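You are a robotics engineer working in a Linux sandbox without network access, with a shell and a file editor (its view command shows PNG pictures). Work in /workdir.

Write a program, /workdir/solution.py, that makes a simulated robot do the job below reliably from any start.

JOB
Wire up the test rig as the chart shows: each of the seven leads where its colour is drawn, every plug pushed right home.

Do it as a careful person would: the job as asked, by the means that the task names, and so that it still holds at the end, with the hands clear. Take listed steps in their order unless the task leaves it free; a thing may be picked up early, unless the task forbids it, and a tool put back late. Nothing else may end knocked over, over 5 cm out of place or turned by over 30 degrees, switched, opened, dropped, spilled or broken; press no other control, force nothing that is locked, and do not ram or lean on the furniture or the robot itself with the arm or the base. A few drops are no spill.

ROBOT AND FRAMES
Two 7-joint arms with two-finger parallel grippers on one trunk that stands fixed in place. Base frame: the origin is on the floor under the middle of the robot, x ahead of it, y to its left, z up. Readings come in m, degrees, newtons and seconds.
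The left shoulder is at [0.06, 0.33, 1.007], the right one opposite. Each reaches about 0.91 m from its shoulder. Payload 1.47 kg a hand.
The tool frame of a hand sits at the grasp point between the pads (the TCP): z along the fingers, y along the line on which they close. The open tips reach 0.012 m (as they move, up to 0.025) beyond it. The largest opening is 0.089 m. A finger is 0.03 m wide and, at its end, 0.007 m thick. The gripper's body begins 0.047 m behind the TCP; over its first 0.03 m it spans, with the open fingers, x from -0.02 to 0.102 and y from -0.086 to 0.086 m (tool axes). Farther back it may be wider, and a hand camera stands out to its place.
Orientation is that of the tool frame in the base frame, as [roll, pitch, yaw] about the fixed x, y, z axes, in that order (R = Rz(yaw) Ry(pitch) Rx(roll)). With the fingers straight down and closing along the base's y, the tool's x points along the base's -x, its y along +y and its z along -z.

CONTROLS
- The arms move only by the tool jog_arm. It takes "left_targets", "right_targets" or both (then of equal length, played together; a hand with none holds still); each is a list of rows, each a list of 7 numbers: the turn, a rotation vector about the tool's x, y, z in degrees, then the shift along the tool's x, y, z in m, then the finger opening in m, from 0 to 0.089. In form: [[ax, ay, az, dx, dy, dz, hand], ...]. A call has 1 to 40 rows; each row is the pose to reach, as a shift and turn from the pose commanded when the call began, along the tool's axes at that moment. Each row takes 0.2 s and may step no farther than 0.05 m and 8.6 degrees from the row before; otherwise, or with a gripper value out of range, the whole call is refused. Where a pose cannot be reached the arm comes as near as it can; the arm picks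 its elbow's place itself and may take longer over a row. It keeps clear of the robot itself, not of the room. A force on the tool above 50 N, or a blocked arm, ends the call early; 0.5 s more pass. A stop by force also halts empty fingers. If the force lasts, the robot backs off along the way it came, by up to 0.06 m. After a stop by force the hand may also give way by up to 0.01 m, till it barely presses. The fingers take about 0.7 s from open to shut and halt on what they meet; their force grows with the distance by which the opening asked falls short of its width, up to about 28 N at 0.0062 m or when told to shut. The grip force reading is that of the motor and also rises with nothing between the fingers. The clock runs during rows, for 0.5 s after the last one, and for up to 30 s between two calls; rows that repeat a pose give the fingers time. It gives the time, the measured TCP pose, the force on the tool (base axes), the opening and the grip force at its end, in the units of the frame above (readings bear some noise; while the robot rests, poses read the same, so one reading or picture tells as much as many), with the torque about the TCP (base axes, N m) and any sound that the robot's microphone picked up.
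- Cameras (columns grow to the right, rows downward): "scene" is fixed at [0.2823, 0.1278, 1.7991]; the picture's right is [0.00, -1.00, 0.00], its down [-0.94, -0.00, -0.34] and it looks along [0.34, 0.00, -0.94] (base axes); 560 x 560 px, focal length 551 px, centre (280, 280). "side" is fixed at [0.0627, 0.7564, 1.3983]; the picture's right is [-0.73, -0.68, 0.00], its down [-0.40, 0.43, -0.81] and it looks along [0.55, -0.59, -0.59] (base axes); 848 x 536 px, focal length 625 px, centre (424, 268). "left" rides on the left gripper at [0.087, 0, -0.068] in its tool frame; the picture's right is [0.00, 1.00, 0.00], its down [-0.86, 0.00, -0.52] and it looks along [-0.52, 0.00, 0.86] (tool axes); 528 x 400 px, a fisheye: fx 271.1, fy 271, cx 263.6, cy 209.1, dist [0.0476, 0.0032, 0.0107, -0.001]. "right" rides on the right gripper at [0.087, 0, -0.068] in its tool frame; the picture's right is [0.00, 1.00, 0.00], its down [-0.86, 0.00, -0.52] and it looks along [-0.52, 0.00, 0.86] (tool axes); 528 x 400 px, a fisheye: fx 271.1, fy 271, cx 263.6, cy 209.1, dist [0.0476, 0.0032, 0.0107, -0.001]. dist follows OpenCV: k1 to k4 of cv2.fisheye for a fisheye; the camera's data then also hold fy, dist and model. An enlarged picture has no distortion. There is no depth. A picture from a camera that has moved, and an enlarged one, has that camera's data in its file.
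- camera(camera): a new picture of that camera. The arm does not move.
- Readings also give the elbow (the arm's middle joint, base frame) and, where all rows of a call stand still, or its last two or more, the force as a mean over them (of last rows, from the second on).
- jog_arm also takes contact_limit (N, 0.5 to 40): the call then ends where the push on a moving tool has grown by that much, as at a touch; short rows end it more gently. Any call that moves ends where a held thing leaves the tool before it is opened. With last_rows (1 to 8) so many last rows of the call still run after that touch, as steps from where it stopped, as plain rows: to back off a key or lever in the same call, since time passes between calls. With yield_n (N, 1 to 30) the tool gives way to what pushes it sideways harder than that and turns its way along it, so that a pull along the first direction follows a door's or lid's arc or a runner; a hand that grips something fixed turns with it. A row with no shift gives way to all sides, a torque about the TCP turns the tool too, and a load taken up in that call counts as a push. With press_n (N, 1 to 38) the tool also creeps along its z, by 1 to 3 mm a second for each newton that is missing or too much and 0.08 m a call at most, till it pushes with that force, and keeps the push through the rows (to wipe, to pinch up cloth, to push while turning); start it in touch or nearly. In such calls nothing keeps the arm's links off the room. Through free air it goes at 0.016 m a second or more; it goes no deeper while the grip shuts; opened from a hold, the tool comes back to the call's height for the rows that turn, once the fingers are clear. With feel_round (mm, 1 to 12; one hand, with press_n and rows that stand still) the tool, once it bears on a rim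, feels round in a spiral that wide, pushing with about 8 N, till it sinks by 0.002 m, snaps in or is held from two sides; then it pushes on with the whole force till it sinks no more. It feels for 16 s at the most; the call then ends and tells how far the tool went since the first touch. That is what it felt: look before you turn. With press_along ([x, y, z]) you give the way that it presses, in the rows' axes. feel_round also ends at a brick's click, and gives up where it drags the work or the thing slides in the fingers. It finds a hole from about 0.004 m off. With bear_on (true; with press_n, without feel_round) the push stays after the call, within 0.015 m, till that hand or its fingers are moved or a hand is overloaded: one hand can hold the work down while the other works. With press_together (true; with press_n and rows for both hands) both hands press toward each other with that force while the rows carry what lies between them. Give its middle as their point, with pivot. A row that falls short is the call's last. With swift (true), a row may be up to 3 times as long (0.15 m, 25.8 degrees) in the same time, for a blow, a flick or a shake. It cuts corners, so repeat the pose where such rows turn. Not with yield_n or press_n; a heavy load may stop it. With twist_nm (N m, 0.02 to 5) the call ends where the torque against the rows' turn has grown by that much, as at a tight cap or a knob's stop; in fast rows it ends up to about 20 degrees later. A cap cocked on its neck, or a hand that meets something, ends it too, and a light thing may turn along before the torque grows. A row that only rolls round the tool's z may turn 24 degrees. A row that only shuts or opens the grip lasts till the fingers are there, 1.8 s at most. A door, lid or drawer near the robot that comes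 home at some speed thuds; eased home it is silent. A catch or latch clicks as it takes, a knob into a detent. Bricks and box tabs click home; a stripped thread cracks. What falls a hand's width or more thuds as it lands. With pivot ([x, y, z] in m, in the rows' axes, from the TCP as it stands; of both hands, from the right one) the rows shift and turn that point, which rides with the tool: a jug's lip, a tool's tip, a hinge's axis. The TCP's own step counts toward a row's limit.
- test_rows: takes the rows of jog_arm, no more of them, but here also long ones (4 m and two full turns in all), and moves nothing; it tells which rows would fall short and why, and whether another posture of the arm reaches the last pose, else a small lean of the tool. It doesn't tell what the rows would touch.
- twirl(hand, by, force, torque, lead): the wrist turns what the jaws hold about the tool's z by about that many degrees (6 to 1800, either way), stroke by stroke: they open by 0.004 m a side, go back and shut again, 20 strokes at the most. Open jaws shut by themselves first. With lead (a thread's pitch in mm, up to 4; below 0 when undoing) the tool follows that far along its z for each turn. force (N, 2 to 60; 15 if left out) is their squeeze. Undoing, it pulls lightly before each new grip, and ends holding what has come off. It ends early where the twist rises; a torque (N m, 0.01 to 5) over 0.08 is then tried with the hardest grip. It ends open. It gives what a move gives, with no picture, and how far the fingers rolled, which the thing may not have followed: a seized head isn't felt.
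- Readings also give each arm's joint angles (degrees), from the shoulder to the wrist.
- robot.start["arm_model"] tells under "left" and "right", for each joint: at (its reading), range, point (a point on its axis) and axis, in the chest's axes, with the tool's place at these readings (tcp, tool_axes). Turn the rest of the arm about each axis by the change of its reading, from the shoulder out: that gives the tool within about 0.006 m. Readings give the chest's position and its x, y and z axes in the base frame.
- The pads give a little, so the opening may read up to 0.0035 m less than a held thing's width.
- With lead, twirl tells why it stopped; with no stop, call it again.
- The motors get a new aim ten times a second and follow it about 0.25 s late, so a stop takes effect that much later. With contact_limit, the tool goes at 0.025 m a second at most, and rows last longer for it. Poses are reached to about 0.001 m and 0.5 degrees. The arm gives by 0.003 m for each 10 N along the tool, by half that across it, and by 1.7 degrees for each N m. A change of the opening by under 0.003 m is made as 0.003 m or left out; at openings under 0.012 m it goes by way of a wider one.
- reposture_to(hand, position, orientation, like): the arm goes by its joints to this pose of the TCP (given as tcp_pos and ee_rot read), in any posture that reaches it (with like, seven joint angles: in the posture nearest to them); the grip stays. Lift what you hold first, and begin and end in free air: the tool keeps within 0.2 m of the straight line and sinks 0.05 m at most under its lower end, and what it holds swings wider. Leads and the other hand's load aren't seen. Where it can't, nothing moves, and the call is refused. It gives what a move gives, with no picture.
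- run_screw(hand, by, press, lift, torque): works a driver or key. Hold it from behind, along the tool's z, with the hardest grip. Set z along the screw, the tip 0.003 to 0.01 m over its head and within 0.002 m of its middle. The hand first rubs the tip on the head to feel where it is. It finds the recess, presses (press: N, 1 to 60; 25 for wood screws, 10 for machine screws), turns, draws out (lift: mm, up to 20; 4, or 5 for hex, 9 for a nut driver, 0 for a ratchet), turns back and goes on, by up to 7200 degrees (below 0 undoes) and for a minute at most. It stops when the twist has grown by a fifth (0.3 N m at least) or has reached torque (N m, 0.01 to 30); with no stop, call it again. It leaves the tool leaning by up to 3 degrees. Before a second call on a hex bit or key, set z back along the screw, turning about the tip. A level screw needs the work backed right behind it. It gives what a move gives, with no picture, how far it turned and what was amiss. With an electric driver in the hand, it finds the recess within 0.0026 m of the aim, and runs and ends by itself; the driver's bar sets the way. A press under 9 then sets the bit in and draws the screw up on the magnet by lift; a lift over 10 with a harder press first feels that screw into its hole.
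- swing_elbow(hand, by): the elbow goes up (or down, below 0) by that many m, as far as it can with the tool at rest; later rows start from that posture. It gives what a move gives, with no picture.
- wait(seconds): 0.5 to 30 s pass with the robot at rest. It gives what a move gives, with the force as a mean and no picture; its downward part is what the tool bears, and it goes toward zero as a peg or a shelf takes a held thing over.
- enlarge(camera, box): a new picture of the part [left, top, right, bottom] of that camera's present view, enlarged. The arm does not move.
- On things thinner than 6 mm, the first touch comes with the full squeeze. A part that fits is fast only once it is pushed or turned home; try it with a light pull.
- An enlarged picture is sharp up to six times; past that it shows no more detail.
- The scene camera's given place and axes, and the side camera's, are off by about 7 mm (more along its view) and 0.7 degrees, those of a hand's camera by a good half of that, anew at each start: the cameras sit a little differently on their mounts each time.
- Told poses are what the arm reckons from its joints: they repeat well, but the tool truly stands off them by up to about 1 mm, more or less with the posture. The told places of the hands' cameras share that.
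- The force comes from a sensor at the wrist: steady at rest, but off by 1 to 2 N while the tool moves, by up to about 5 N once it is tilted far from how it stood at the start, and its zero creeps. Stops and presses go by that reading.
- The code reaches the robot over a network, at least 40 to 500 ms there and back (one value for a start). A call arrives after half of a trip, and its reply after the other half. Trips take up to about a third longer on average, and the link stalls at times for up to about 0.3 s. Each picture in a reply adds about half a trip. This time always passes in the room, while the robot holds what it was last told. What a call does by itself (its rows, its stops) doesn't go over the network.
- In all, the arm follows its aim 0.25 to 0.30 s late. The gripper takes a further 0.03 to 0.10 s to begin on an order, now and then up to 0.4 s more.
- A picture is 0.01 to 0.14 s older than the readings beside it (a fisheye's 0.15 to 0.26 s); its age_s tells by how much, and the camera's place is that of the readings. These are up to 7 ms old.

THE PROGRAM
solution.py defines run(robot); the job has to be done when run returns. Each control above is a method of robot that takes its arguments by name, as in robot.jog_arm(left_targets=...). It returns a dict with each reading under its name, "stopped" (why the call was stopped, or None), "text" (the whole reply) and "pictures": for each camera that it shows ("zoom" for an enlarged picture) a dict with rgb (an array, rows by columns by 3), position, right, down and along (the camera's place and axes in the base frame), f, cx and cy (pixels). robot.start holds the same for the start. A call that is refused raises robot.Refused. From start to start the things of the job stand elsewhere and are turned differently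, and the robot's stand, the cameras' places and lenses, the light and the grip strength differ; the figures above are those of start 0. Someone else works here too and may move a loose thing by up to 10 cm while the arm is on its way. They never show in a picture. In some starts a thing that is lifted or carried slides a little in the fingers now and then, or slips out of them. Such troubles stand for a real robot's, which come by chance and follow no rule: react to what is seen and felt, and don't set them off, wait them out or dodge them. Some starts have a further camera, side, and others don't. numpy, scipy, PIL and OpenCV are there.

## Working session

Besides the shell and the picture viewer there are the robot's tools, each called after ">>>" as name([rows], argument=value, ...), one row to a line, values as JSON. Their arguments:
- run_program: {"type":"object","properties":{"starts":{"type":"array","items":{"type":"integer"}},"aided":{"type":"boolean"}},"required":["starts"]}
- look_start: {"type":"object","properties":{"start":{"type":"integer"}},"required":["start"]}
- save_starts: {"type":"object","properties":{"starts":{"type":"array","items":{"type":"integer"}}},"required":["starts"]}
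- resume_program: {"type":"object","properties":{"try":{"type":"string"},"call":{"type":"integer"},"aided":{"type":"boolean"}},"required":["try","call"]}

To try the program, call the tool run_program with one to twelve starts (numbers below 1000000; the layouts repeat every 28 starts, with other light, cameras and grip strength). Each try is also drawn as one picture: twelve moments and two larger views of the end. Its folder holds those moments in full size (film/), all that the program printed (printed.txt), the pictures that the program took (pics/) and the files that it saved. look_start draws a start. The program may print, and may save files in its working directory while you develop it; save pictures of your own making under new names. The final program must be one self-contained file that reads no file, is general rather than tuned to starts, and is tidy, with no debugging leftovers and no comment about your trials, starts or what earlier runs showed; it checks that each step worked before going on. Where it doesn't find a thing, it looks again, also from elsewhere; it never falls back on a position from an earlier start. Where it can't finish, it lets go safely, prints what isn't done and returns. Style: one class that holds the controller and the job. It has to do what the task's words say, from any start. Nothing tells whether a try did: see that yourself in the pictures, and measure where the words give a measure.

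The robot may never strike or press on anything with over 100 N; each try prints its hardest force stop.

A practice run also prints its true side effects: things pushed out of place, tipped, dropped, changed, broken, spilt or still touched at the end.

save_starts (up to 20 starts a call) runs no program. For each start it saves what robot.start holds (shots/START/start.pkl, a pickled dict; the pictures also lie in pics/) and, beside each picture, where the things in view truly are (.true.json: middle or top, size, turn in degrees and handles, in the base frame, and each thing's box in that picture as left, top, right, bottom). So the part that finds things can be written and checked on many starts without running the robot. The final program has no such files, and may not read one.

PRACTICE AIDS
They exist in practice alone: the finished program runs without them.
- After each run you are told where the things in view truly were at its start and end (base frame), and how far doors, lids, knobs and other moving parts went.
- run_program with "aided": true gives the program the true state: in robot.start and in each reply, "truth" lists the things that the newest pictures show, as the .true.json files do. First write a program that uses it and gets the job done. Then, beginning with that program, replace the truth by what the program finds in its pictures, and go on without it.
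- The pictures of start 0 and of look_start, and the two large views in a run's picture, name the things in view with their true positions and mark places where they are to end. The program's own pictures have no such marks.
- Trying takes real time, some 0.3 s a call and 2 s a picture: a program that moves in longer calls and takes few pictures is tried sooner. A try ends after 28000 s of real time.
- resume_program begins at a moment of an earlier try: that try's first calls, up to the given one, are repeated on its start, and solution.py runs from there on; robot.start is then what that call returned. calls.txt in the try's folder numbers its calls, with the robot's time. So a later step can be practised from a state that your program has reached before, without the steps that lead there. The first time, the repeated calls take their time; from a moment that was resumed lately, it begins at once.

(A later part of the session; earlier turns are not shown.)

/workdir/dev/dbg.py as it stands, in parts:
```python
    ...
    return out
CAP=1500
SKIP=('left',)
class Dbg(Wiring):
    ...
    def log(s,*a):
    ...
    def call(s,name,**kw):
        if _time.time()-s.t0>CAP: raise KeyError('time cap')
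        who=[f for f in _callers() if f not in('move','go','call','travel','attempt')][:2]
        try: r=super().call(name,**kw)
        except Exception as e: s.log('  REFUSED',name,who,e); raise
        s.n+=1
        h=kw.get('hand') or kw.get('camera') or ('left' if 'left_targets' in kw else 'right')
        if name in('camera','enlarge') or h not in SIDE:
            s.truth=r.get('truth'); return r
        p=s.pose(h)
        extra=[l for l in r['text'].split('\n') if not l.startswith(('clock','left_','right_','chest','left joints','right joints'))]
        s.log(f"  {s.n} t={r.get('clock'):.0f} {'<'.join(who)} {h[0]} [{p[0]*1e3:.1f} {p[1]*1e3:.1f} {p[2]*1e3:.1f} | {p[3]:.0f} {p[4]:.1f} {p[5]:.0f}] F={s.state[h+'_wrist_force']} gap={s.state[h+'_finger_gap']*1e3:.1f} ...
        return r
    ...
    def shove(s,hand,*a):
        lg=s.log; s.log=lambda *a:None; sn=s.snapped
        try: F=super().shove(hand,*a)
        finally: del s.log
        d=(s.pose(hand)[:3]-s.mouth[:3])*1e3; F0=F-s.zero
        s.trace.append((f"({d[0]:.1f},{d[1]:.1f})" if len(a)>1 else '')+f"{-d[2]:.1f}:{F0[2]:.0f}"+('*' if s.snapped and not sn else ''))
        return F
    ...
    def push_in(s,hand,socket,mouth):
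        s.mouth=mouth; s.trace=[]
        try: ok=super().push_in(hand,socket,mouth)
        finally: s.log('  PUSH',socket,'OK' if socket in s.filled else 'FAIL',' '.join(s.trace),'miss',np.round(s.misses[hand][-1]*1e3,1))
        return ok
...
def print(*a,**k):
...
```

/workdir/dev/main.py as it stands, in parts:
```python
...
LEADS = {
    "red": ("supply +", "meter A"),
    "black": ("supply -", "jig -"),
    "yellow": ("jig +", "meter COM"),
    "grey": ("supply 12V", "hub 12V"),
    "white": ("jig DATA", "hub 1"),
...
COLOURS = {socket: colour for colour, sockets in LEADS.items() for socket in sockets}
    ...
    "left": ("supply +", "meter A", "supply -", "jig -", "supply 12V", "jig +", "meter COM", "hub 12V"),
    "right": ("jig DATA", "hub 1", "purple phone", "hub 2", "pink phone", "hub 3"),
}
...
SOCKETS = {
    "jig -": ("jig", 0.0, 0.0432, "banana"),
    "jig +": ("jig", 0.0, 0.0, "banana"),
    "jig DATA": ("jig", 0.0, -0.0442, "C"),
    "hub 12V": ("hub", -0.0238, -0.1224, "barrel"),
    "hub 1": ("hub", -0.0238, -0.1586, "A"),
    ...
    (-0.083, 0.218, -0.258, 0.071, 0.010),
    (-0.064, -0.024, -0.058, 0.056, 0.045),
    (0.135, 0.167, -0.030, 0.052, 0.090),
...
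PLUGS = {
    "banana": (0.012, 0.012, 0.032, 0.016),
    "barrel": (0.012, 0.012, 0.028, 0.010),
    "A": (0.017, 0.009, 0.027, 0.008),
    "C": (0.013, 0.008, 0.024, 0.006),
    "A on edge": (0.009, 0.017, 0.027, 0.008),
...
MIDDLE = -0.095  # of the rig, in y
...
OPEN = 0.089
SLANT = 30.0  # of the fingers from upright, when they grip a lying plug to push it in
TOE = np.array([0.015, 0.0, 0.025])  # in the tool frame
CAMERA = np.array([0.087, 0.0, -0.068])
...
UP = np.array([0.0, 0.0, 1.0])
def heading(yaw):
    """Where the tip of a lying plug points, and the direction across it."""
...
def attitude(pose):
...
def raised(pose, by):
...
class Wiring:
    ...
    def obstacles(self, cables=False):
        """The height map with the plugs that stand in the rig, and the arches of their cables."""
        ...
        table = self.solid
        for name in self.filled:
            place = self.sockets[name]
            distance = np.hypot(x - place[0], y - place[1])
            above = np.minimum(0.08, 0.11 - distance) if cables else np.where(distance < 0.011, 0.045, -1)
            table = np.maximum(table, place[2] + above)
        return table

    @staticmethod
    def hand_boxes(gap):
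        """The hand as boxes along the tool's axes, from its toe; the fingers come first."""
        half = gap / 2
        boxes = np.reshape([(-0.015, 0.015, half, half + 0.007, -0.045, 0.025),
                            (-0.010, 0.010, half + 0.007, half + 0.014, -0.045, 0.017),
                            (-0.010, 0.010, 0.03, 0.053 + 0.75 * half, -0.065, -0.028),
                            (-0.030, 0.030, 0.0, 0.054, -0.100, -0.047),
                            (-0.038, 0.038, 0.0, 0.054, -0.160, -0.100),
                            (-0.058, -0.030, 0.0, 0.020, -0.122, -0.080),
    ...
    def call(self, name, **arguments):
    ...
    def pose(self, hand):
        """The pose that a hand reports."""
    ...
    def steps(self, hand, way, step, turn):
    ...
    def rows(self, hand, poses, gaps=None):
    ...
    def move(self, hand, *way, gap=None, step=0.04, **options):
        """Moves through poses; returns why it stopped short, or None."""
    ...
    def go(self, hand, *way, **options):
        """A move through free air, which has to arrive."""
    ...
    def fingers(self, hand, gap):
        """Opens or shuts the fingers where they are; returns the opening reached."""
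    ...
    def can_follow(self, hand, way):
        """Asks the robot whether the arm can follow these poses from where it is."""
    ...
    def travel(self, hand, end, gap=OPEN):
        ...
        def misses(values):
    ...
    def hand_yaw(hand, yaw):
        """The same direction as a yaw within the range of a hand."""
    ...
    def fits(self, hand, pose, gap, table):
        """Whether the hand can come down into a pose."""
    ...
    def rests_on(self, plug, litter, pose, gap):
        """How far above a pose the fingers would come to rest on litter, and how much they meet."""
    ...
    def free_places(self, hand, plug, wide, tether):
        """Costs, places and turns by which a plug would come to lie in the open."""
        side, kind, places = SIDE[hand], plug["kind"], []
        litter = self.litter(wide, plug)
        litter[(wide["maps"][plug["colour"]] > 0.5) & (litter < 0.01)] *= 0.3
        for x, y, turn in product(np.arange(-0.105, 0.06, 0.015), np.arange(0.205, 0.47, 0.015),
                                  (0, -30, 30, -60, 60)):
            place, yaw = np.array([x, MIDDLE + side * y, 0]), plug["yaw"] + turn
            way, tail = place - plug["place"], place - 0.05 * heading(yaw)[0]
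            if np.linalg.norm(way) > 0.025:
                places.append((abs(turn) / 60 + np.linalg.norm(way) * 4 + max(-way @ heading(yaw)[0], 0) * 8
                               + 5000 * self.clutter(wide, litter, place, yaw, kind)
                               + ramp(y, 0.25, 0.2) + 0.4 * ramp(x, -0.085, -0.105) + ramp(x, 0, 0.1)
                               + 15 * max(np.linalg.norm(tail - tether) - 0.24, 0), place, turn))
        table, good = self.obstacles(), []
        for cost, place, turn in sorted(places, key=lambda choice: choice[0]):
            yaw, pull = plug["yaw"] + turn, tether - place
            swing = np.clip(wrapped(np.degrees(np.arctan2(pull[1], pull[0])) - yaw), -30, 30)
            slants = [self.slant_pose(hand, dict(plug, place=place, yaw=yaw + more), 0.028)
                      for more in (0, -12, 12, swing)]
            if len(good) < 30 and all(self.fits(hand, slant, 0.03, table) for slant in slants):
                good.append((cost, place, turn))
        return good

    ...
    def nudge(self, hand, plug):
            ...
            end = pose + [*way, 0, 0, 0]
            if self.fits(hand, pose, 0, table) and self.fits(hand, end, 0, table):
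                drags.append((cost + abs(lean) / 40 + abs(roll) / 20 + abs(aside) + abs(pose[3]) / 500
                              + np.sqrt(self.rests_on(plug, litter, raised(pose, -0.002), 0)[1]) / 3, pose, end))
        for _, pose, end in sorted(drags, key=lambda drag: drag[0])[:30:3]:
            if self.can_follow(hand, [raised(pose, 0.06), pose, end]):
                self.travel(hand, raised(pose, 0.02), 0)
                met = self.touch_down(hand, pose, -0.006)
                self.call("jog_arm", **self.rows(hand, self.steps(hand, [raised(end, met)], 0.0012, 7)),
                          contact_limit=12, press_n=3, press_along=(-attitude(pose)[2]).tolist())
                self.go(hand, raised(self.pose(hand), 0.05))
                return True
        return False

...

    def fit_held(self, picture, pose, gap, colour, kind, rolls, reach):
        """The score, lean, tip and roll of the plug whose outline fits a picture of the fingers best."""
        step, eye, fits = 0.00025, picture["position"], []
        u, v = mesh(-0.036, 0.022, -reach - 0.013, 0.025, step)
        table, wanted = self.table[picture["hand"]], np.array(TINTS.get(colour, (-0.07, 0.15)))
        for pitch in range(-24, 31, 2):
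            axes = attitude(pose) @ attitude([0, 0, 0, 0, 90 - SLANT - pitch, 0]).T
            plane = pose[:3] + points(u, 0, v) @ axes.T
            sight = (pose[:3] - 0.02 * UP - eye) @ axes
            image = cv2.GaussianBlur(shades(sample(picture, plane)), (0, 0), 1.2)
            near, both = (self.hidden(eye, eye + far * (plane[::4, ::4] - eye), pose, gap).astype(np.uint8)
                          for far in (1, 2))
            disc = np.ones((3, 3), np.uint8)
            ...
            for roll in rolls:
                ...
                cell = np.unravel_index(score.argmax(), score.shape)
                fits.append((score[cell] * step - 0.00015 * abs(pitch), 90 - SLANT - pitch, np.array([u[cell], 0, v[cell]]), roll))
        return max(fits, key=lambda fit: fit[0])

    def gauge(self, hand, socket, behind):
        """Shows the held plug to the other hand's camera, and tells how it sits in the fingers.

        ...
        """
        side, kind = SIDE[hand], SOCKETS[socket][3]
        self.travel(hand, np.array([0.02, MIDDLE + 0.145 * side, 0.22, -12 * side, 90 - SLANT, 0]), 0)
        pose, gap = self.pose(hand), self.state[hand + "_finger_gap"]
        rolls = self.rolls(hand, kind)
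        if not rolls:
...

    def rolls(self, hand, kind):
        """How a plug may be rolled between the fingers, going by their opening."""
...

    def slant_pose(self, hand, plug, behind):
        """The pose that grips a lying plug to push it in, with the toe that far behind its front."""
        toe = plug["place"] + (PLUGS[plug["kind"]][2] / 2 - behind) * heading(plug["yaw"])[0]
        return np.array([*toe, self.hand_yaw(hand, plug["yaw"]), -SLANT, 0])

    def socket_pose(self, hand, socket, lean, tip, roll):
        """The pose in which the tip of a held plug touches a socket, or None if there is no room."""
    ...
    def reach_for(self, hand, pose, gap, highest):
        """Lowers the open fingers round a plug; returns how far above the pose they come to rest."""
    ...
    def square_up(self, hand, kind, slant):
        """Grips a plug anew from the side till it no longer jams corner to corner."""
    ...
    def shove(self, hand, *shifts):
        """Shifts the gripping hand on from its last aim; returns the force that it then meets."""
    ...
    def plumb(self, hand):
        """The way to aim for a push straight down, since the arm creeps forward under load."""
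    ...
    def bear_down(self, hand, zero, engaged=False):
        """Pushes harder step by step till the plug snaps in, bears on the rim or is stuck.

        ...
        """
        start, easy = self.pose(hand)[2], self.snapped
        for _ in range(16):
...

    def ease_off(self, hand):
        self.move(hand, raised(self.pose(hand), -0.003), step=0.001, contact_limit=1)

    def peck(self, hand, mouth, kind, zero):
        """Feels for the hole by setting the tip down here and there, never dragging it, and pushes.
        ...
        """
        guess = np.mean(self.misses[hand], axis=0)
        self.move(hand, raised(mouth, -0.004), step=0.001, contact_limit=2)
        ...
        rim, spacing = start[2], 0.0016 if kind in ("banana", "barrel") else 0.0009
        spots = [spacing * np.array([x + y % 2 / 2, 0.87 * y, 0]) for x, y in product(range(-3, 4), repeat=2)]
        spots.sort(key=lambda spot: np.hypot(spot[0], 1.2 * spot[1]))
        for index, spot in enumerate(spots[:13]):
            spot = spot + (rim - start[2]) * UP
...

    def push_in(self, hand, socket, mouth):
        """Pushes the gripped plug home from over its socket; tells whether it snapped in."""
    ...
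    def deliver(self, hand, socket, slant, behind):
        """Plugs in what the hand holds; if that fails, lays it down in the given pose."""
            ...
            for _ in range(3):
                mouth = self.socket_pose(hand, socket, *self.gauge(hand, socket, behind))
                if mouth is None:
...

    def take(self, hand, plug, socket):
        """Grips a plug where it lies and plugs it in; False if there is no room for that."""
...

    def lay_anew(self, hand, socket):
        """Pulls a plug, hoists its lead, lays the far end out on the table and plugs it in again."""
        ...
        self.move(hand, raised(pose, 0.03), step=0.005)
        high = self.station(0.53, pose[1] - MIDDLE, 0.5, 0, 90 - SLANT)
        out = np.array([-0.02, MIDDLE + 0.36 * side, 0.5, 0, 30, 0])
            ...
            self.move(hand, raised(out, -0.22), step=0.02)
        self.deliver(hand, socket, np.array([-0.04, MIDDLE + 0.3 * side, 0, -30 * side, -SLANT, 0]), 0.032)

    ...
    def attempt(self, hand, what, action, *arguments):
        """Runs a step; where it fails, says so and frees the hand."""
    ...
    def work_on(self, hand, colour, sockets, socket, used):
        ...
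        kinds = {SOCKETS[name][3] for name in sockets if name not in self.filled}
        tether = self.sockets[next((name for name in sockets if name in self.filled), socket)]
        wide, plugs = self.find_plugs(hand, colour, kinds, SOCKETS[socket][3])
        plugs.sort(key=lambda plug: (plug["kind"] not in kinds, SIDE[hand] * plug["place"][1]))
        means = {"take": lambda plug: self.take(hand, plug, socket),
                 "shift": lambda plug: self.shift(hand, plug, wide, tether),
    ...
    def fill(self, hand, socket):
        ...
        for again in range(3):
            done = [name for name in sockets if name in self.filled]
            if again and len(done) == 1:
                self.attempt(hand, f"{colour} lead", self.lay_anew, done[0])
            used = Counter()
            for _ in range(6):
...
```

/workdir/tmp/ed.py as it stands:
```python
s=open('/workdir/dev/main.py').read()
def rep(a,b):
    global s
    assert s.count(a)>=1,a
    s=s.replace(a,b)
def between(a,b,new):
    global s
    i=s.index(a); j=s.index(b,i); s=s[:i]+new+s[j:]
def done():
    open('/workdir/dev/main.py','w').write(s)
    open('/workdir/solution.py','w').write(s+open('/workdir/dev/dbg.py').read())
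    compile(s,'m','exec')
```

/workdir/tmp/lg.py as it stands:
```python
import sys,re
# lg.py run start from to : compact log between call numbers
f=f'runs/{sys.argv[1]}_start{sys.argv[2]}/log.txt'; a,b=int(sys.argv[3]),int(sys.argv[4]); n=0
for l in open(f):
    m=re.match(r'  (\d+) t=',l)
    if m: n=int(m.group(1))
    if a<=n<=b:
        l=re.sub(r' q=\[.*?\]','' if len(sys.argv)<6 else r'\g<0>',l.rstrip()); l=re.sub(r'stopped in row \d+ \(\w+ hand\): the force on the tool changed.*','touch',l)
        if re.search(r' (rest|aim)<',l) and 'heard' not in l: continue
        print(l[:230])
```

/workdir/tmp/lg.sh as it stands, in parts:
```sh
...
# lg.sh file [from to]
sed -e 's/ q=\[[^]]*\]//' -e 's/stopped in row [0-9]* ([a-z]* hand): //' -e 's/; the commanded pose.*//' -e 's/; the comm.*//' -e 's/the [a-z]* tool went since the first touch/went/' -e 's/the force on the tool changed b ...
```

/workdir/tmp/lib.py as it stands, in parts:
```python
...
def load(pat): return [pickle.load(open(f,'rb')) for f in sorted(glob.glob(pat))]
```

```bash
cd /workdir && grep -h "PUSH.* OK" runs/036_start*/log.txt | cut -c1-250
```

```text
  PUSH jig DATA OK (-0.6,-0.3)-0.5:5 -0.0:8 1.0:10 1.4:12 2.2:15 5.8:13* | miss [ 0.  -0.3]
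  PUSH jig DATA OK (-0.0,-0.3)0.9:5 1.3:8 2.0:10 2.9:12 3.4:15 7.1:13* | miss [ 0.  -0.3]
  PUSH hub 1 OK (-0.2,-0.1)1.7:5 1.9:8 3.5:10 4.4:14 8.7:10* 8.7:14 | miss [ 0.  -0.1]
  PUSH jig DATA OK (-0.1,0.2)0.9:5 1.3:7 2.2:9 2.4:11 3.3:15 6.4:12* | miss [0.  0.2]
  PUSH hub 1 OK (-0.2,0.8)1.8:6 2.3:9 3.4:11 4.6:14 8.9:11* 8.9:16 | miss [0.  0.8]
  PUSH purple phone OK (-1.1,-0.1)0.5:5 0.9:8 2.2:9 2.4:11 2.8:13 6.2:12* | miss [ 0.  -0.1]
  PUSH hub 2 OK (-0.3,0.5)1.3:6 2.6:9 3.3:12 3.9:15 8.0:12* | miss [0.  0.5]
  PUSH pink phone OK (-0.6,-0.1)1.0:6 1.3:8 1.5:10 2.5:12 3.5:14 6.8:14* | miss [ 0.  -0.1]
  PUSH hub 3 OK (-1.1,0.5)1.2:6 1.5:9 2.9:12 3.4:16 7.8:12* | miss [0.  0.5]
  PUSH jig DATA OK (-0.5,-0.5)-0.4:9 (-1.4,-0.1)-0.3:9 (0.9,-0.1)-0.3:8 (-1.3,-0.9)0.4:9 0.4:11 2.7:12 3.5:15 4.3:17 7.4:16 7.5:20 | 1.6:5 1.5:7 4.1:9* 4.2:12 | miss [0. 0.]
  PUSH purple phone OK (-1.0,0.4)1.5:5 (-1.5,0.5)1.5:5 (0.2,-0.2)1.3:6 (-1.3,-0.2)1.8:5 (-1.0,0.6)1.4:6 (-0.4,-0.3)2.0:5 2.3:7 2.7:9 3.3:11 3.7:12 4.2:14 7.7:14* | miss [ 0.4 -0.3]
  PUSH hub 2 OK (-0.0,-1.0)1.3:6 2.5:8 3.2:11 3.7:14 8.0:11* 8.0:15 | miss [ 0.2 -1. ]
  PUSH jig DATA OK (-0.5,-0.2)-2.2:8 (-1.8,-0.4)-2.0:9 (0.7,0.2)-0.6:6 -0.3:10 0.8:12 4.4:11* 4.4:16 | miss [0.9 0.2]
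  PUSH hub 1 OK (0.7,1.0)0.8:7 2.3:10 2.7:12 3.7:17 7.4:14* | miss [0.4 1. ]
  PUSH purple phone OK (-0.1,0.8)-0.8:5 -0.8:8 -0.3:9 0.6:12 1.4:13 4.7:13* | miss [0.5 0.8]
  PUSH jig DATA OK (0.3,-0.4)1.6:3 2.0:7 2.3:9 3.5:11 3.9:12 4.3:14 7.4:14* | miss [ 0.  -0.4]
  PUSH hub 1 OK (0.2,-0.5)2.3:6 2.6:8 4.1:9 4.5:12 5.2:15 8.7:14* | miss [ 0.  -0.5]
  PUSH purple phone OK (-0.8,0.1)2.7:5 3.1:7 3.4:9 3.6:11 4.7:12 5.1:14 5.5:16 8.9:15* | miss [0.  0.1]
  PUSH hub 2 OK (0.5,-0.7)1.1:7 (0.2,-1.3)0.7:8 (0.3,-0.7)1.9:7 2.7:8 3.6:10 4.2:13 4.5:14 8.9:12* 8.9:16 | miss [ 0.9 -0.7]
  PUSH hub 1 OK (-0.7,-0.3)-0.9:8 (-1.6,-0.2)-1.3:8 (0.7,-0.1)0.8:5 1.2:7 2.5:8 3.2:12 7.3:8* 7.6:12 | miss [ 0.9 -0.1]
  PUSH purple phone OK (-0.0,-0.1)1.4:5 1.3:7 1.4:9 1.2:12 | (-0.8,-0.1)1.4:7 (0.5,0.1)1.1:8 (-0.4,-0.9)1.8:6 2.1:8 2.9:10 3.2:12 3.8:14 8.0:12* | miss [ 0.  -0.9]
  PUSH hub 2 OK (0.3,-0.1)2.3:6 2.7:9 3.8:10 4.4:13 9.1:10* 9.1:14 | miss [ 0.3 -0.1]
  PUSH pink phone OK (-0.4,-0.3)3.7:6 (-1.4,0.2)4.2:6 (0.4,-0.3)3.7:6 (-1.4,-0.6)4.6:6 4.9:8 5.8:10 6.0:12 6.9:15 10.4:13* | miss [-0.2 -0.6]
  PUSH hub 3 OK (0.2,-0.4)1.1:5 1.9:9 3.5:11 4.0:13 7.7:11* 7.6:15 | miss [ 0.2 -0.4]
  PUSH jig DATA OK (-0.2,0.1)0.1:5 0.6:8 1.6:9 2.0:12 2.9:14 6.1:14* | miss [0.  0.1]
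  PUSH hub 1 OK (-0.3,-0.0)3.2:5 4.3:9 5.3:9 6.1:13 10.5:10* 10.5:13 | miss [ 0. -0.]
  PUSH purple phone OK (0.1,0.4)1.8:6 (-1.0,0.3)1.9:5 (1.2,0.1)1.8:6 (-0.4,-0.5)2.0:6 (-0.3,1.3)1.9:5 (0.4,-0.8)1.9:6 (0.1,1.3)2.0:6 (-1.1,-0.3)1.9:5 (-1.2,1.0)1.9:5 (0.9,-0.6)2.0:6 (1.2,1.3)1.9:6 (-2.2,0.7)2.5:5 2.8:8 3.2:10 4.1:11 4.8:13 5.2:15 8.6
  PUSH hub 2 OK (-1.1,0.9)1.2:6 1.6:9 3.0:10 3.7:13 5.9:15 5.9:19 | -4.3:4 -4.3:9 -1.9:8* -1.9:13 | miss [-1.8  0.7]
  PUSH pink phone OK (0.1,-0.5)0.0:5 0.2:8 0.5:10 1.6:13 2.6:15 5.8:14* | miss [-0.4 -0.5]
  PUSH jig DATA OK (0.1,-0.1)-0.6:5 -0.4:8 1.1:11 2.3:13 3.0:14 5.6:16* | miss [ 0.  -0.1]
  PUSH hub 1 OK (-0.2,0.2)2.0:7 3.6:9 4.5:12 4.9:15 4.9:2 4.8:1 4.8:4 4.6:9 4.7:13 4.8:17 5.1:19 8.9:1* 8.9:4 8.9:10 8.9:11 9.0:17 | miss [0.  0.2]
  PUSH purple phone OK (-0.3,0.1)0.1:6 0.5:8 1.0:11 2.0:12 2.8:15 6.1:13* | miss [0.  0.1]
  PUSH hub 2 OK (0.3,-0.4)0.8:7 2.1:9 3.0:13 7.0:9* 7.2:14 | miss [ 0.  -0.4]
  PUSH pink phone OK (-0.4,0.5)-0.2:6 -0.0:9 1.3:10 2.0:14 5.1:13* | miss [0.  0.5]
  PUSH hub 3 OK (0.2,-0.1)0.6:8 1.8:10 2.7:13 6.9:9* 7.0:15 | miss [ 0.  -0.1]
  PUSH jig DATA OK (-0.0,-0.2)-0.4:7 -0.1:9 0.9:11 1.6:14 5.3:12* | miss [ 0.  -0.2]
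  PUSH jig DATA OK (-0.3,-0.2)-1.7:6 -1.2:8 -0.0:10 0.4:13 0.9:15 4.3:14* | miss [ 0.  -0.2]
  PUSH hub 1 OK (-0.2,0.0)2.3:7 3.6:9 4.1:12 4.9:14 7.6:15* | miss [0. 0.]
  PUSH purple phone OK (-1.4,0.2)-0.8:6 (-2.4,0.4)0.0:6 (0.3,-0.0)-0.7:6 (-1.6,-1.2)-0.6:5 (-1.3,0.7)-0.8:6 (-0.4,-0.8)-0.6:6 (0.0,0.2)-0.8:5 (-2.7,-1.2)0.3:5 0.3:8 0.8:10 1.9:12 2.3:14 2.7:15 5.6:15* | miss [-1.4 -1.2]
  PUSH hub 2 OK (-1.1,0.0)-0.0:5 0.3:8 1.6:10 2.6:12 6.9:9* 6.9:14 | miss [-0.3  0. ]
  PUSH jig DATA OK (-0.2,0.4)0.4:6 0.6:9 2.0:12 3.0:15 5.9:14* | miss [0.  0.4]
  PUSH hub 1 OK (-0.5,0.2)3.4:5 4.2:9 5.8:12 6.5:14 9.0:14 9.1:19 | 4.5:7 5.7:8* 5.7:12 | miss [0.  0.4]
  PUSH purple phone OK (-0.7,0.5)0.9:5 1.4:8 1.8:11 2.6:12 3.1:13 6.8:13* | miss [0.  0.5]
  PUSH purple phone OK (-1.8,0.4)0.7:6 0.9:8 1.0:11 2.3:12 2.7:14 6.4:13* | miss [0.  0.4]
```

```bash
cd /workdir && grep -h -o "stopped in row [0-9]* ([a-z]* hand): .\{0,50\}" runs/036_start*/log.txt | sed 's/row [0-9]*//; s/[0-9.]* N/X N/' | sort | uniq -c | sort -rn | head; grep -n "leant\|struck\|50 N\| [3-9][0-9] N" runs/036_start*/log.txt | cut -c1-330 | head -20; tail -3 runs/036_start14/calls.txt | cut -c1-300; ls runs/036_start14 | grep -v pkl | grep -v arg
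```

```text
    407 stopped in  (right hand): the force on the tool changed by as much as was as
      3 stopped in  (right hand): the held thing left the tool; the commanded pose i
      3 stopped in  (right hand): the force on the tool passed its limit at X N (th
      1 stopped in  (right hand): the arm was blocked (forearm on the robot's body);
runs/036_start14/log.txt:137:  159 t=322 nudge<_m r [-46.4 -386.8 7.5 | 4 -0.1 -0] F=[0.5, -0.5, 0.5] gap=0.0 q=[-30, 14, 46, 140, -20, 32, 28] stopped in row 21 (right hand): the force on the tool passed its limit at 50 N (the readings are from after the stop); the commanded pose is now the measured one
runs/036_start16/log.txt:93:  106 t=176 nudge<_m r [25.6 -275.7 8.0 | 16 0.2 0] F=[1.0, 0.5, 2.4] gap=0.0 q=[-25, 14, 35, 138, -15, 32, 5] stopped in row 14 (right hand): the force on the tool passed its limit at 50 N (the readings are from after the stop); the commanded pose is now the measured one
runs/036_start16/log.txt:380:  437 t=793 nudge<_m r [-14.2 -393.6 17.2 | 6 0.4 0] F=[-0.8, 1.3, 3.2] gap=0.0 q=[-12, 2, 6, 148, 0, 30, -12] stopped in row 19 (right hand): the force on the tool passed its limit at 50 N (the readings are from after the stop); the commanded pose is now the measured one
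runs/036_start20/log.txt:142:  169 t=299 ease_off<ease_off r [-22.2 -158.6 62.7 | -1 64.6 2] F=[0.8, 0.4, 0.5] gap=17.0 q=[-44, -71, 104, 142, -38, -3, 128] the right forearm leant on something, up to 31 N stopped in row 3 (right hand): the arm was blocked (forearm on the robot's body); the commanded pose is now the measured one
430 896.4 s test_rows
431 900.5 s jog_arm
432 902.5 s reposture_to
calls.txt
film
film.png
log.txt
pics
printed.txt
solution.py
```

```bash
cd /workdir && python tmp/lg.py 036 20 156 172 q; python tmp/lg.py 036 14 60 100 | cut -c1-170
```

```text
  169 t=299 ease_off<ease_off r [-22.2 -158.6 62.7 | -1 64.6 2] F=[0.8, 0.4, 0.5] gap=17.0 q=[-44, -71, 104, 142, -38, -3, 128] the right forearm leant on something, up to 31 N stopped in row 3 (right hand): the arm was blocked (f
  PUSH hub 1 OK (-0.2,0.2)2.0:7 3.6:9 4.5:12 4.9:15 4.9:2 4.8:1 4.8:4 4.6:9 4.7:13 4.8:17 5.1:19 8.9:1* 8.9:4 8.9:10 8.9:11 9.0:17 | miss [0.  0.2]
  170 t=301 fingers<deliver r [-22.1 -158.7 62.7 | -1 64.6 2] F=[0.1, -0.7, 0.7] gap=23.9 q=[-44, -71, 104, 142, -38, -3, 128]
  171 t=304 deliver<take r [-77.7 -159.8 191.9 | 0 25.2 0] F=[0.2, -0.1, 0.3] gap=23.9 q=[2, -15, 52, 135, -13, 40, 64]
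== green purple phone call 171 real 455
  60 t=113 touch_down<shift r [-0.9 -373.8 11.1 | 4 20.1 0] F=[0.3, -0.7, -0.5] gap=13.3 touch
  61 t=115 fingers<let_go r [-0.9 -373.8 11.1 | 4 20.1 0] F=[0.4, -0.8, -0.8] gap=20.7
  62 t=116 let_go<shift r [-1.3 -374.5 60.4 | 4 20.0 -0] F=[0.5, -0.5, -0.7] gap=20.7
  pic 14 find_plugs
  detect (-18,-375,0 0 C 1.07) (14,-336,0 0 A 0.97) (76,-377,0 170 Ce 0.66) (25,-374,0 180 Ce 0.64) (130,-384,0 340 Ce 0.59)
  pic 15 look_closely
  detect (-14,-374,0 4 C 1.18) (14,-336,0 4 A 1.10) (22,-373,0 180 Ce 0.67) (46,-334,0 184 Ce 0.66) (50,-373,0 180 Ce 0.50)
>> take C [ -14. -374.    0.] 4
  73 t=140 reach_for<take r [-0.2 -374.5 25.0 | 4 -29.9 -0] F=[0.0, -0.8, 0.3] gap=22.6
  74 t=144 touch_down<reach_for r [0.7 -373.4 0.2 | 4 -29.8 -0] F=[0.3, -0.9, 1.0] gap=22.9 touch
  75 t=145 fingers<take r [0.7 -373.4 0.3 | 4 -29.8 -0] F=[0.2, -1.0, 0.6] gap=13.3
  76 t=150 gauge<deliver r [20.6 -240.2 219.2 | 12 60.0 0] F=[0.3, -0.6, -1.3] gap=12.9
  pic 16 gauge
  held 23 lean 60 tip -3.0 -33.8 roll 0 true tilt 1 err [0.9 0.1 0.3]
  78 t=155 push_in<push_in r [1.8 -44.9 101.0 | 0 60.0 -0] F=[0.5, -0.4, -1.0] gap=12.9
  79 t=157 push_in<push_in r [3.7 -44.0 76.0 | 0 59.9 0] F=[0.6, -0.2, -0.9] gap=12.9
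  80 t=159 peck<push_in r [2.4 -43.9 71.4 | 0 59.9 0] F=[0.4, -0.4, -0.7] gap=12.9 touch
  90 t=175 ease_off<ease_off r [-5.1 -43.1 65.5 | 0 60.8 0] F=[-0.9, -0.6, 2.7] gap=13.3 touch
  91 t=177 fingers<push_in r [-4.1 -45.9 63.3 | -0 59.8 0] F=[0.5, 0.1, 0.6] gap=16.6
  92 t=179 push_in<push_in r [10.6 -42.9 68.6 | 0 59.8 -0] F=[0.2, -0.3, -0.9] gap=16.6
  93 t=180 fingers<push_in r [10.6 -43.1 68.5 | 0 60.2 0] F=[0.4, -0.4, -0.7] gap=13.3
```

```bash
cd /workdir && python tmp/lg.py 036 20 140 170 q | cut -c1-200; grep -h RIG runs/036_start*/log.txt | cut -c1-60; for s in 13 14 15 16 17 18 19 20 21 22; do grep -B1 "PUSH hub" runs/036_start$s/log.txt | grep -o " r \[.*\] F\| q=\[[^]]*\]" | paste - - | sed "s/^/$s/"; done
```

```text
  pic 24 look_closely
  detect (-61,-330,0 48 A 1.19) (-16,-282,0 228 Ae 0.61) (-39,-307,0 228 Ae 0.55) (7,-384,0 240 Ae 0.49)
>> take A [ -61. -330.    0.] 48
  145 t=259 reach_for<take r [-50.7 -321.1 25.8 | 48 -29.9 -0] F=[0.2, -0.6, 0.5] gap=26.7 q=[-7, 32, 44, 112, -27, 78, 4]
  146 t=262 touch_down<reach_for r [-52.0 -321.0 0.0 | 48 -29.9 0] F=[-0.2, -0.4, 0.9] gap=26.7 q=[-6, 34, 42, 113, -29, 75, 5] touch
  147 t=264 fingers<take r [-51.8 -320.8 0.1 | 48 -29.9 0] F=[0.2, 0.1, 1.1] gap=16.7 q=[-6, 34, 42, 113, -29, 75, 5]
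  148 t=268 gauge<deliver r [20.1 -240.5 220.1 | 12 59.8 0] F=[0.3, -0.2, 0.5] gap=17.0 q=[-32, -27, 83, 157, 41, -23, 5]
  pic 25 gauge
  held 20 lean 62 tip -4.0 -36.3 roll 0 true tilt 1 err [ 0.1  0.6 -0.7]
  150 t=273 push_in<push_in r [-19.1 -158.4 100.9 | 0 62.4 -0] F=[0.3, -0.5, 1.0] gap=16.7 q=[-42, -65, 102, 146, -12, -3, 96]
  151 t=275 push_in<push_in r [-20.0 -158.5 77.4 | -0 61.9 0] F=[0.2, -0.6, 0.3] gap=16.7 q=[-43, -67, 106, 145, -11, -4, 98]
  152 t=278 peck<push_in r [-19.6 -158.9 71.4 | -0 61.9 0] F=[0.7, -0.7, 0.5] gap=16.7 q=[-44, -68, 107, 145, -11, -5, 98] touch
  169 t=299 ease_off<ease_off r [-22.2 -158.6 62.7 | -1 64.6 2] F=[0.8, 0.4, 0.5] gap=17.0 q=[-44, -71, 104, 142, -38, -3, 128] the right forearm leant on something, up to 31 N stopped in row 3 (right
  PUSH hub 1 OK (-0.2,0.2)2.0:7 3.6:9 4.5:12 4.9:15 4.9:2 4.8:1 4.8:4 4.6:9 4.7:13 4.8:17 5.1:19 8.9:1* 8.9:4 8.9:10 8.9:11 9.0:17 | miss [0.  0.2]
  170 t=301 fingers<deliver r [-22.1 -158.7 62.7 | -1 64.6 2] F=[0.1, -0.7, 0.7] gap=23.9 q=[-44, -71, 104, 142, -38, -3, 128]
RIG [0.5672 0.0827 0.7505] -0.09117152959077941 {'left': arr
RIG [0.5164 0.1819 0.7498] 0.17309999259076858 {'left': arra
RIG [0.5172 0.0336 0.7503] 0.019140267206399154 {'left': arr
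RIG [0.4666 0.0313 0.7502] 0.06763994955346429 {'left': arra
RIG [0.5662 0.232  0.75  ] 0.18869093534157555 {'left': arra
RIG [0.5665 0.1819 0.7495] 0.1458924809205768 {'left': array
RIG [0.567  0.1315 0.75  ] -0.0027009284033735555 {'left': a
RIG [0.4666 0.182  0.7498] 0.00251649650657053 {'left': arra
RIG [0.567  0.0822 0.75  ] -0.025474381909941772 {'left': ar
RIG [0.5154 0.0325 0.7495] 0.10672367027009295 {'left': arra
13 r [-19.9 -158.8 61.0 | -0 60.7 0] F	 q=[87, 46, -36, 141, 47, -41, 20]
14 r [-20.6 -157.7 61.9 | -0 60.5 0] F	 q=[-56, -68, 116, 138, 27, -10, 62]
14 r [-21.4 -193.1 62.3 | -0 62.6 0] F	 q=[-56, -68, 117, 144, 23, -16, 67]
14 r [-16.7 -228.1 60.0 | -0 52.5 0] F	 q=[-61, -59, 103, 147, -30, -19, 100]
15 r [-24.5 -186.7 63.0 | 90 60.6 -0] F	 q=[97, -89, -105, 132, -41, 41, -74]
16 r [-20.9 -159.8 69.3 | -0 60.5 -0] F	 q=[64, 32, -3, 158, 57, -64, 11]
16 r [-20.1 -157.4 60.2 | -0 56.6 0] F	 q=[62, 30, -2, 158, 56, -60, 9]
16 r [-5.6 -192.8 64.6 | -0 46.3 0] F	 q=[51, 16, 0, 162, 53, -44, -3]
16 r [-9.1 -192.3 64.4 | 0 50.3 -0] F	 q=[48, 20, 3, 163, 50, -53, 2]
16 r [-8.4 -192.3 63.9 | 0 46.5 0] F	 q=[40, 16, 11, 162, 54, -48, -5]
17 r [-23.5 -153.4 64.0 | 90 74.7 -0] F	 q=[-16, 86, 53, 72, -147, -42, 57]
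17 r [-23.2 -184.6 61.6 | 90 60.9 0] F	 q=[-47, 98, 77, 114, -61, 29, -49]
18 r [-18.2 -158.3 62.9 | -0 60.7 0] F	 q=[-69, -66, 123, 128, 48, -13, 36]
18 r [-22.1 -194.0 61.4 | -0 59.4 0] F	 q=[11, 27, 36, 130, -119, 55, 143]
18 r [-19.5 -228.7 63.4 | -0 62.7 0] F	 q=[-67, -71, 112, 143, 0, -25, 83]
19 r [-20.7 -158.4 61.0 | -0 60.9 0] F	 q=[-70, -64, 120, 139, 25, -21, 56]
19 r [-13.0 -192.8 65.1 | -0 60.5 1] F	 q=[-75, -59, 122, 143, 22, -28, 54]
20 r [-22.2 -158.6 62.7 | -1 64.6 2] F	 q=[-44, -71, 104, 142, -38, -3, 128]
20 r [-23.8 -185.4 63.5 | 90 60.5 -0] F	 q=[-19, 49, 28, 118, -109, -42, 24]
20 r [-23.7 -218.3 60.5 | 90 56.6 -0] F	 q=[-6, 42, 9, 120, -103, -53, 22]
21 r [-25.2 -158.6 63.9 | -0 72.8 -0] F	 q=[84, 56, -30, 137, 55, -55, 22]
21 r [-21.6 -193.6 61.6 | 0 62.8 0] F	 q=[43, 40, 4, 141, 47, -65, -1]
22 r [-13.2 -158.2 65.5 | 0 60.2 0] F	 q=[48, 34, 2, 151, 48, -64, 4]
```

```bash
cd /workdir && ls shots | tr '\n' ' '; python - <<'E'
import json,glob
for f in sorted(glob.glob('shots/1/pics/*scene*.true.json'))[:1]:
    d=json.load(open(f))
    for t in (d if isinstance(d,list) else d.get('things',d)): print(t)
E
ls tmp dev
```

```text
0 1 10 11 12 13 14 15 16 17 18 19 2 20 21 22 23 24 25 26 27 3 4 5 6 7 8 9 {'name': 'black lead', 'centre': [0.607, 0.377, 0.753], 'corners': [[0.509, 0.364, 0.756], [0.519, 0.332, 0.756], [0.69, 0.389, 0.752], [0.685, 0.412, 0.752]], 'top_z': 0.756, 'box': [269, 177, 358, 199]}
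{'name': 'black plug', 'centre': [0.479, 0.355, 0.756], 'size': [0.012, 0.012, 0.048], 'yaw': -73.0, 'tilt': 90, 'foot_top_z': [0.75, 0.762], 'box': [243, 174, 269, 181]}
{'name': 'black plug', 'centre': [0.489, 0.323, 0.756], 'size': [0.012, 0.012, 0.048], 'yaw': -73.0, 'tilt': 90, 'foot_top_z': [0.75, 0.762], 'box': [242, 189, 269, 196]}
{'name': 'red lead', 'centre': [0.678, 0.469, 0.754], 'corners': [[0.579, 0.464, 0.756], [0.586, 0.432, 0.756], [0.763, 0.477, 0.752], [0.758, 0.503, 0.752]], 'top_z': 0.756, 'box': [315, 147, 405, 173]}
{'name': 'red plug', 'centre': [0.549, 0.458, 0.756], 'size': [0.012, 0.012, 0.048], 'yaw': -79.0, 'tilt': 90, 'foot_top_z': [0.75, 0.762], 'box': [290, 142, 317, 151]}
{'name': 'red plug', 'centre': [0.556, 0.425, 0.756], 'size': [0.012, 0.012, 0.048], 'yaw': -78.0, 'tilt': 90, 'foot_top_z': [0.75, 0.762], 'box': [288, 156, 315, 165]}
{'name': 'yellow lead', 'centre': [0.572, 0.465, 0.753], 'corners': [[0.473, 0.465, 0.756], [0.479, 0.432, 0.756], [0.659, 0.464, 0.752], [0.651, 0.492, 0.752]], 'top_z': 0.756, 'box': [267, 131, 356, 163]}
{'name': 'yellow plug', 'centre': [0.443, 0.46, 0.756], 'size': [0.012, 0.012, 0.048], 'yaw': -80.0, 'tilt': 90, 'foot_top_z': [0.75, 0.762], 'box': [244, 126, 270, 135]}
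{'name': 'yellow plug', 'centre': [0.448, 0.427, 0.756], 'size': [0.012, 0.012, 0.048], 'yaw': -80.0, 'tilt': 90, 'foot_top_z': [0.75, 0.762], 'box': [241, 140, 267, 149]}
{'name': 'grey lead', 'centre': [0.695, 0.613, 0.753], 'corners': [[0.595, 0.606, 0.756], [0.603, 0.573, 0.756], [0.785, 0.619, 0.752], [0.778, 0.645, 0.752]], 'top_z': 0.756, 'box': [343, 94, 432, 119]}
{'name': 'grey plug', 'centre': [0.57, 0.6, 0.756], 'size': [0.012, 0.012, 0.038], 'yaw': -76.0, 'tilt': 90, 'foot_top_z': [0.75, 0.762], 'box': [324, 90, 345, 98]}
{'name': 'grey plug', 'centre': [0.578, 0.567, 0.756], 'size': [0.012, 0.012, 0.038], 'yaw': -76.0, 'tilt': 90, 'foot_top_z': [0.75, 0.762], 'box': [323, 104, 344, 112]}
{'name': 'white lead', 'centre': [0.594, -0.075, 0.752], 'corners': [[0.494, -0.055, 0.754], [0.491, -0.089, 0.754], [0.683, -0.091, 0.752], [0.683, -0.065, 0.752]], 'top_z': 0.755, 'box': [177, 365, 279, 420]}
{'name': 'white plug', 'centre': [0.47, -0.055, 0.754], 'size': [0.017, 0.009, 0.035], 'yaw': -91.0, 'tilt': 90, 'foot_top_z': [0.75, 0.759], 'box': [165, 355, 187, 368]}
{'name': 'white plug', 'centre': [0.469, -0.089, 0.754], 'size': [0.013, 0.008, 0.03], 'yaw': -91.0, 'tilt': 90, 'foot_top_z': [0.75, 0.758], 'box': [159, 373, 178, 383]}
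{'name': 'blue lead', 'centre': [0.616, -0.158, 0.752], 'corners': [[0.512, -0.168, 0.754], [0.707, -0.174, 0.752], [0.708, -0.15, 0.752], [0.517, -0.135, 0.754]], 'top_z': 0.755, 'box': [171, 409, 276, 469]}
dev:
base.py
dbg.py
dbg_v3.py
e1.py
e2.py
e3.py
e4.py
e5.py
e6.py
e7.py
main.py
main_v1.py
main_v2.py
main_v3.py
main_v4.py
main_v5a.py
mkexp.py
x1.py
x10.py
x11.py
x12.py
x13.py
x14.py
x15.py
x16.py
x2.py
x3.py
x4.py
x5.py
x6.py
x7.py
x8.py
x9.py

tmp:
a.png
a1.py
a10.py
a11.py
a12.py
a13.py
a2.py
a3.py
a4.py
a5.py
a6.py
a7.py
a8.py
a9.py
b.png
c1.pkl
c1.py
c2.py
e1.py
e2.py
ed.py
ev.sh
g1.py
hist.py
hv.py
ik2.py
ikt.py
jv.py
lg.py
lg.sh
lib.py
lt.py
m.png
m0.png
m1.png
m2.png
m3.png
mk.py
mo.py
mont.py
o.txt
obs.pkl
ov.py
ph.py
pk.py
pl.py
pv.py
r1.py
rigf.py
rigs.pkl
sm.py
t1.py
t10.py
t11.py
t12.py
t2.py
t3.py
t4.py
t5.py
t6.py
t7.py
t8.py
t9.py
tri.py
w1.py
w2.py
w3.py
wl.py
zs.py
```

```bash
cd /workdir && cp dev/main.py dev/main_v5b.py && cat > tmp/e10.py <<'E'
import sys; sys.path.insert(0,'tmp')
import ed
from ed import rep, between, done
rep('"right": ("jig DATA", "hub 1", "purple phone", "hub 2", "pink phone", "hub 3"),','"right": ("jig DATA", "hub 1", "hub 2", "purple phone", "hub 3", "pink phone"),')
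rep('(-0.064, -0.024, -0.058, 0.056, 0.045),','(-0.064, -0.030, -0.058, 0.056, 0.042),')
rep('''SLANT = 30.0  # of the fingers from upright, when they grip a lying plug to push it in
''','''SLANTS = (30, 22, 15)  # of the fingers from upright, when they grip a lying plug to push it in
''')
# gauge
rep('''    def fit_held(self, picture, pose, gap, colour, kind, rolls, reach):''','''    def fit_held(self, picture, pose, gap, colour, kind, rolls, reach):''')
rep('''        for pitch in range(-24, 31, 2):
            axes = attitude(pose) @ attitude([0, 0, 0, 0, 90 - SLANT - pitch, 0]).T''','''        for lean in pose[4] + np.arange(-30, 25, 2):
            axes = attitude(pose) @ attitude([0, 0, 0, 0, lean, 0]).T''')
rep('''                fits.append((score[cell] * step - 0.00015 * abs(pitch), 90 - SLANT - pitch, np.array([u[cell], 0, v[cell]]), roll))''',
'''                fits.append((score[cell] * step - 0.00015 * abs(lean - pose[4]),
                             lean, np.array([u[cell], 0, v[cell]]), roll))''')
rep('''    def gauge(self, hand, socket, behind):''','''    def gauge(self, hand, socket, lean, behind):''')
rep('''        self.travel(hand, np.array([0.02, MIDDLE + 0.145 * side, 0.22, -12 * side, 90 - SLANT, 0]), 0)
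''','''        x, y = (0.02, 0.145) if self.tether(socket) else (-0.01, 0.195)
        self.travel(hand, np.array([x, MIDDLE + y * side, 0.215, -12 * side, lean, 0]), 0)
''')
rep('''    def slant_pose(self, hand, plug, behind):''','''    def tether(self, socket):
        """The socket in which the other end of this socket's lead stands, or None."""
        return next((name for name in LEADS[COLOURS[socket]] if name in self.filled), None)

    def slant_pose(self, hand, plug, behind=0.028, slant=SLANTS[0]):''')
rep("self.hand_yaw(hand, plug[\"yaw\"]), -SLANT, 0])","self.hand_yaw(hand, plug[\"yaw\"]), -slant, 0])")
rep("yaw=yaw + more), 0.028)","yaw=yaw + more))")
# nudge
rep('''                self.call("jog_arm", **self.rows(hand, self.steps(hand, [raised(end, met)], 0.0012, 7)),
                          contact_limit=12, press_n=3, press_along=(-attitude(pose)[2]).tolist())
''','''                self.move(hand, raised(pose, met - 0.0013), raised(end, met - 0.0013), step=0.0015,
                          contact_limit=12)
''')
# pushing
between('''        start, easy = self.pose(hand)[2], self.snapped''','''    def ease_off''','''        start, easy = self.pose(hand)[:3], self.snapped
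        for _ in range(16):
            force, moved = self.force(hand) - zero, self.pose(hand)[:3] - start
            if force[2] > (19 if (engaged or moved[2] < -0.0007) and not self.snapped else 11.5):
                break
            snapped = self.snapped
            step = 0.0025 * (self.plumb(hand) if force[2] > 1.5 else -UP)
            drift = moved - np.clip(moved, -0.001, 0.001)
            force = self.shove(hand, step + (0.0003 * force - drift) * (1 - UP)) - zero
            easy = easy if snapped else self.snapped and force[2] < 18.5
            if moved[2] < -0.022:
                break
        return easy

''')
rep("guess = np.mean(self.misses[hand], axis=0)","guess = np.median(self.misses[hand], axis=0)")
rep("for x, y in product(range(-3, 4), repeat=2)]","for x, y in product(range(-4, 5), repeat=2)]")
rep("enumerate(spots[:13])","enumerate(spots[:spread])")
rep("def peck(self, hand, mouth, kind, zero):","def peck(self, hand, mouth, kind, zero, spread):")
between('''    def push_in(self''','''    @staticmethod
    def way_out''','''    def approach(self, hand, socket, over):
        """Carries a plug to a pose over its socket, with the elbow clear of the robot's body."""
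        if hand == "right" and not self.tether(socket):
            # Going down first leads the trailing cable past the front of the phones.
            front = np.array([-0.062, *over[1:]])
            self.go(hand, np.array([front[0], self.pose(hand)[1], *over[2:]]), front, over)
        else:
            self.travel(hand, over, 0)
        if self.state[hand + "_elbow"][2] < self.state["chest position"][2] + 0.2:
            self.call("swing_elbow", hand=hand, by=0.2)

    def push_in(self, hand, socket, mouth):
        """Pushes the gripped plug home from over its socket; tells whether it snapped in."""
        place, kind = self.sockets[socket], SOCKETS[socket][3]
        forward, sideways = heading(mouth[3])
        mouth = mouth + [*np.median(self.misses[hand], axis=0), 0, 0, 0, 0]
        self.approach(hand, socket, raised(mouth, 0.03))
        self.move(hand, raised(mouth, 0.005), step=0.008)
        self.snapped, zero = False, self.force(hand)
        depth, home = self.peck(hand, mouth, kind, zero, 37 if "phone" in socket else 19)
        self.ease_off(hand)
        toe = place - 0.011 * forward + 0.032 * UP + ((self.pose(hand)[:3] - place) @ sideways) * sideways
        firm = np.array([*toe, mouth[3], 60, 0])
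        if 0.0025 < depth < PLUGS[kind][3] + 0.004 and not self.snapped:
            self.fingers(hand, self.state[hand + "_finger_gap"] + 0.004)
            self.move(hand, firm, step=0.005)
            self.fingers(hand, 0)
            home = self.bear_down(hand, zero, engaged=True)
            self.ease_off(hand)
        if home:
            self.filled[socket] = firm
        return home

''')
rep("self.gauge(hand, socket, behind))","self.gauge(hand, socket, 90 + slant[4], behind))")
between('''    def take(self''','''    def lay_anew''','''    def take(self, hand, plug, socket, tries):
        """Grips a plug where it lies and plugs it in; False if there is no room for that."""
        kind, (_, thickness, _, tip) = SOCKETS[socket][3], PLUGS[plug["kind"]]
        if plug["kind"].split()[0] != kind:
            return False
        roll, gap = 0 if plug["kind"] == kind else 90, PLUGS[kind][0] + 0.01
        litter, lowest = self.litter(plug["view"], plug), PLUGS[kind][1] - 0.007
        flat = kind in ("A", "C") and not roll
        for slant in np.roll(SLANTS, -tries - (flat and "phone" not in socket)):
            # The fingers must end above the socket; they can reach down past the front of a phone.
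            behind = 0.03 * np.cos(np.radians(slant)) + (0.0005 if flat else 0.002)
            if flat and "phone" in socket and slant > 20:
                behind = 0.022
            grip = self.slant_pose(hand, plug, behind, slant)
            mouth = self.socket_pose(hand, socket, 90 - slant, [-thickness / 2, 0, -behind - tip], roll)
            if (mouth is not None and self.fits(hand, grip, gap, self.obstacles())
                    and all(self.rests_on(plug, litter, grip, opening)[0] < lowest
                            for opening in (gap - 0.006, gap + 0.002))
                    and self.can_follow(hand, [raised(grip, 0.06), grip, raised(grip, 0.1)])):
                break
        else:
            return False
        met = self.reach_for(hand, grip, gap, thickness - 0.0055)
        self.fingers(hand, 0)
        self.square_up(hand, kind, raised(grip, met))
        if not self.rolls(hand, kind):
            raise RuntimeError("the fingers do not hold the plug alone")
        self.deliver(hand, socket, grip, behind)
        return True

''')
rep("0.5, 0, 90 - SLANT)","0.5, 0, 60)")
rep("-30 * side, -SLANT, 0]), 0.032)","-30 * side, -30, 0]), 0.032)")
rep('''self.sockets[next((name for name in sockets if name in self.filled), socket)]''','self.sockets[self.tether(socket) or socket]')
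rep("self.take(hand, plug, socket),","self.take(hand, plug, socket, used[\"take\"] - 1),")
rep('''            done = [name for name in sockets if name in self.filled]
            if again and len(done) == 1:
                self.attempt(hand, f"{colour} lead", self.lay_anew, done[0])
''','''            if again and socket not in self.filled and self.tether(socket):
                self.attempt(hand, f"{colour} lead", self.lay_anew, self.tether(socket))
''')
done()
E
python tmp/e10.py; grep -n "SLANT\b" dev/main.py
python - <<'E'
s=open('/workdir/dev/dbg.py').read()
s=s.replace("CAP=1500","CAP=3600").replace("SKIP=('left',)","SKIP=()")
s=s.replace("""(f"({d[0]:.1f},{d[1]:.1f})" if len(a)>1 else '')""","""(f"({d[0]:.1f},{d[1]:.1f})" if len(a)>1 or (s.snapped and not sn) or F0[2]>18 else '')""")
s=s.replace("""s.log('  PUSH',socket,""","""s.log('  PUSH',socket,f'L{mouth[4]:.0f}',""")
s=s.replace("""q={[round(x) for x in s.state[h+'_joint angles']]}\"""","""q={[round(x) for x in s.state[h+'_joint angles']]+[round(s.state[h+'_elbow'][2],2)]}\"""")
open('/workdir/dev/dbg.py','w').write(s)
E
cat dev/main.py dev/dbg.py > solution.py; python -c "import ast;ast.parse(open('/workdir/solution.py').read())"; grep -n "tether" dev/main.py
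```

```text
752:    def free_places(self, hand, plug, wide, tether):
765:                               + 15 * max(np.linalg.norm(tail - tether) - 0.24, 0), place, turn))
768:            yaw, pull = plug["yaw"] + turn, tether - place
776:    def shift(self, hand, plug, wide, tether):
781:                self.steep_grips(hand, plug)[:20], self.free_places(hand, plug, wide, tether)):
904:        x, y = (0.02, 0.145) if self.tether(socket) else (-0.01, 0.195)
924:    def tether(self, socket):
1044:        if hand == "right" and not self.tether(socket):
1169:        tether = self.sockets[self.tether(socket) or socket]
1173:                 "shift": lambda plug: self.shift(hand, plug, wide, tether),
1188:            if again and socket not in self.filled and self.tether(socket):
1189:                self.attempt(hand, f"{colour} lead", self.lay_anew, self.tether(socket))
```

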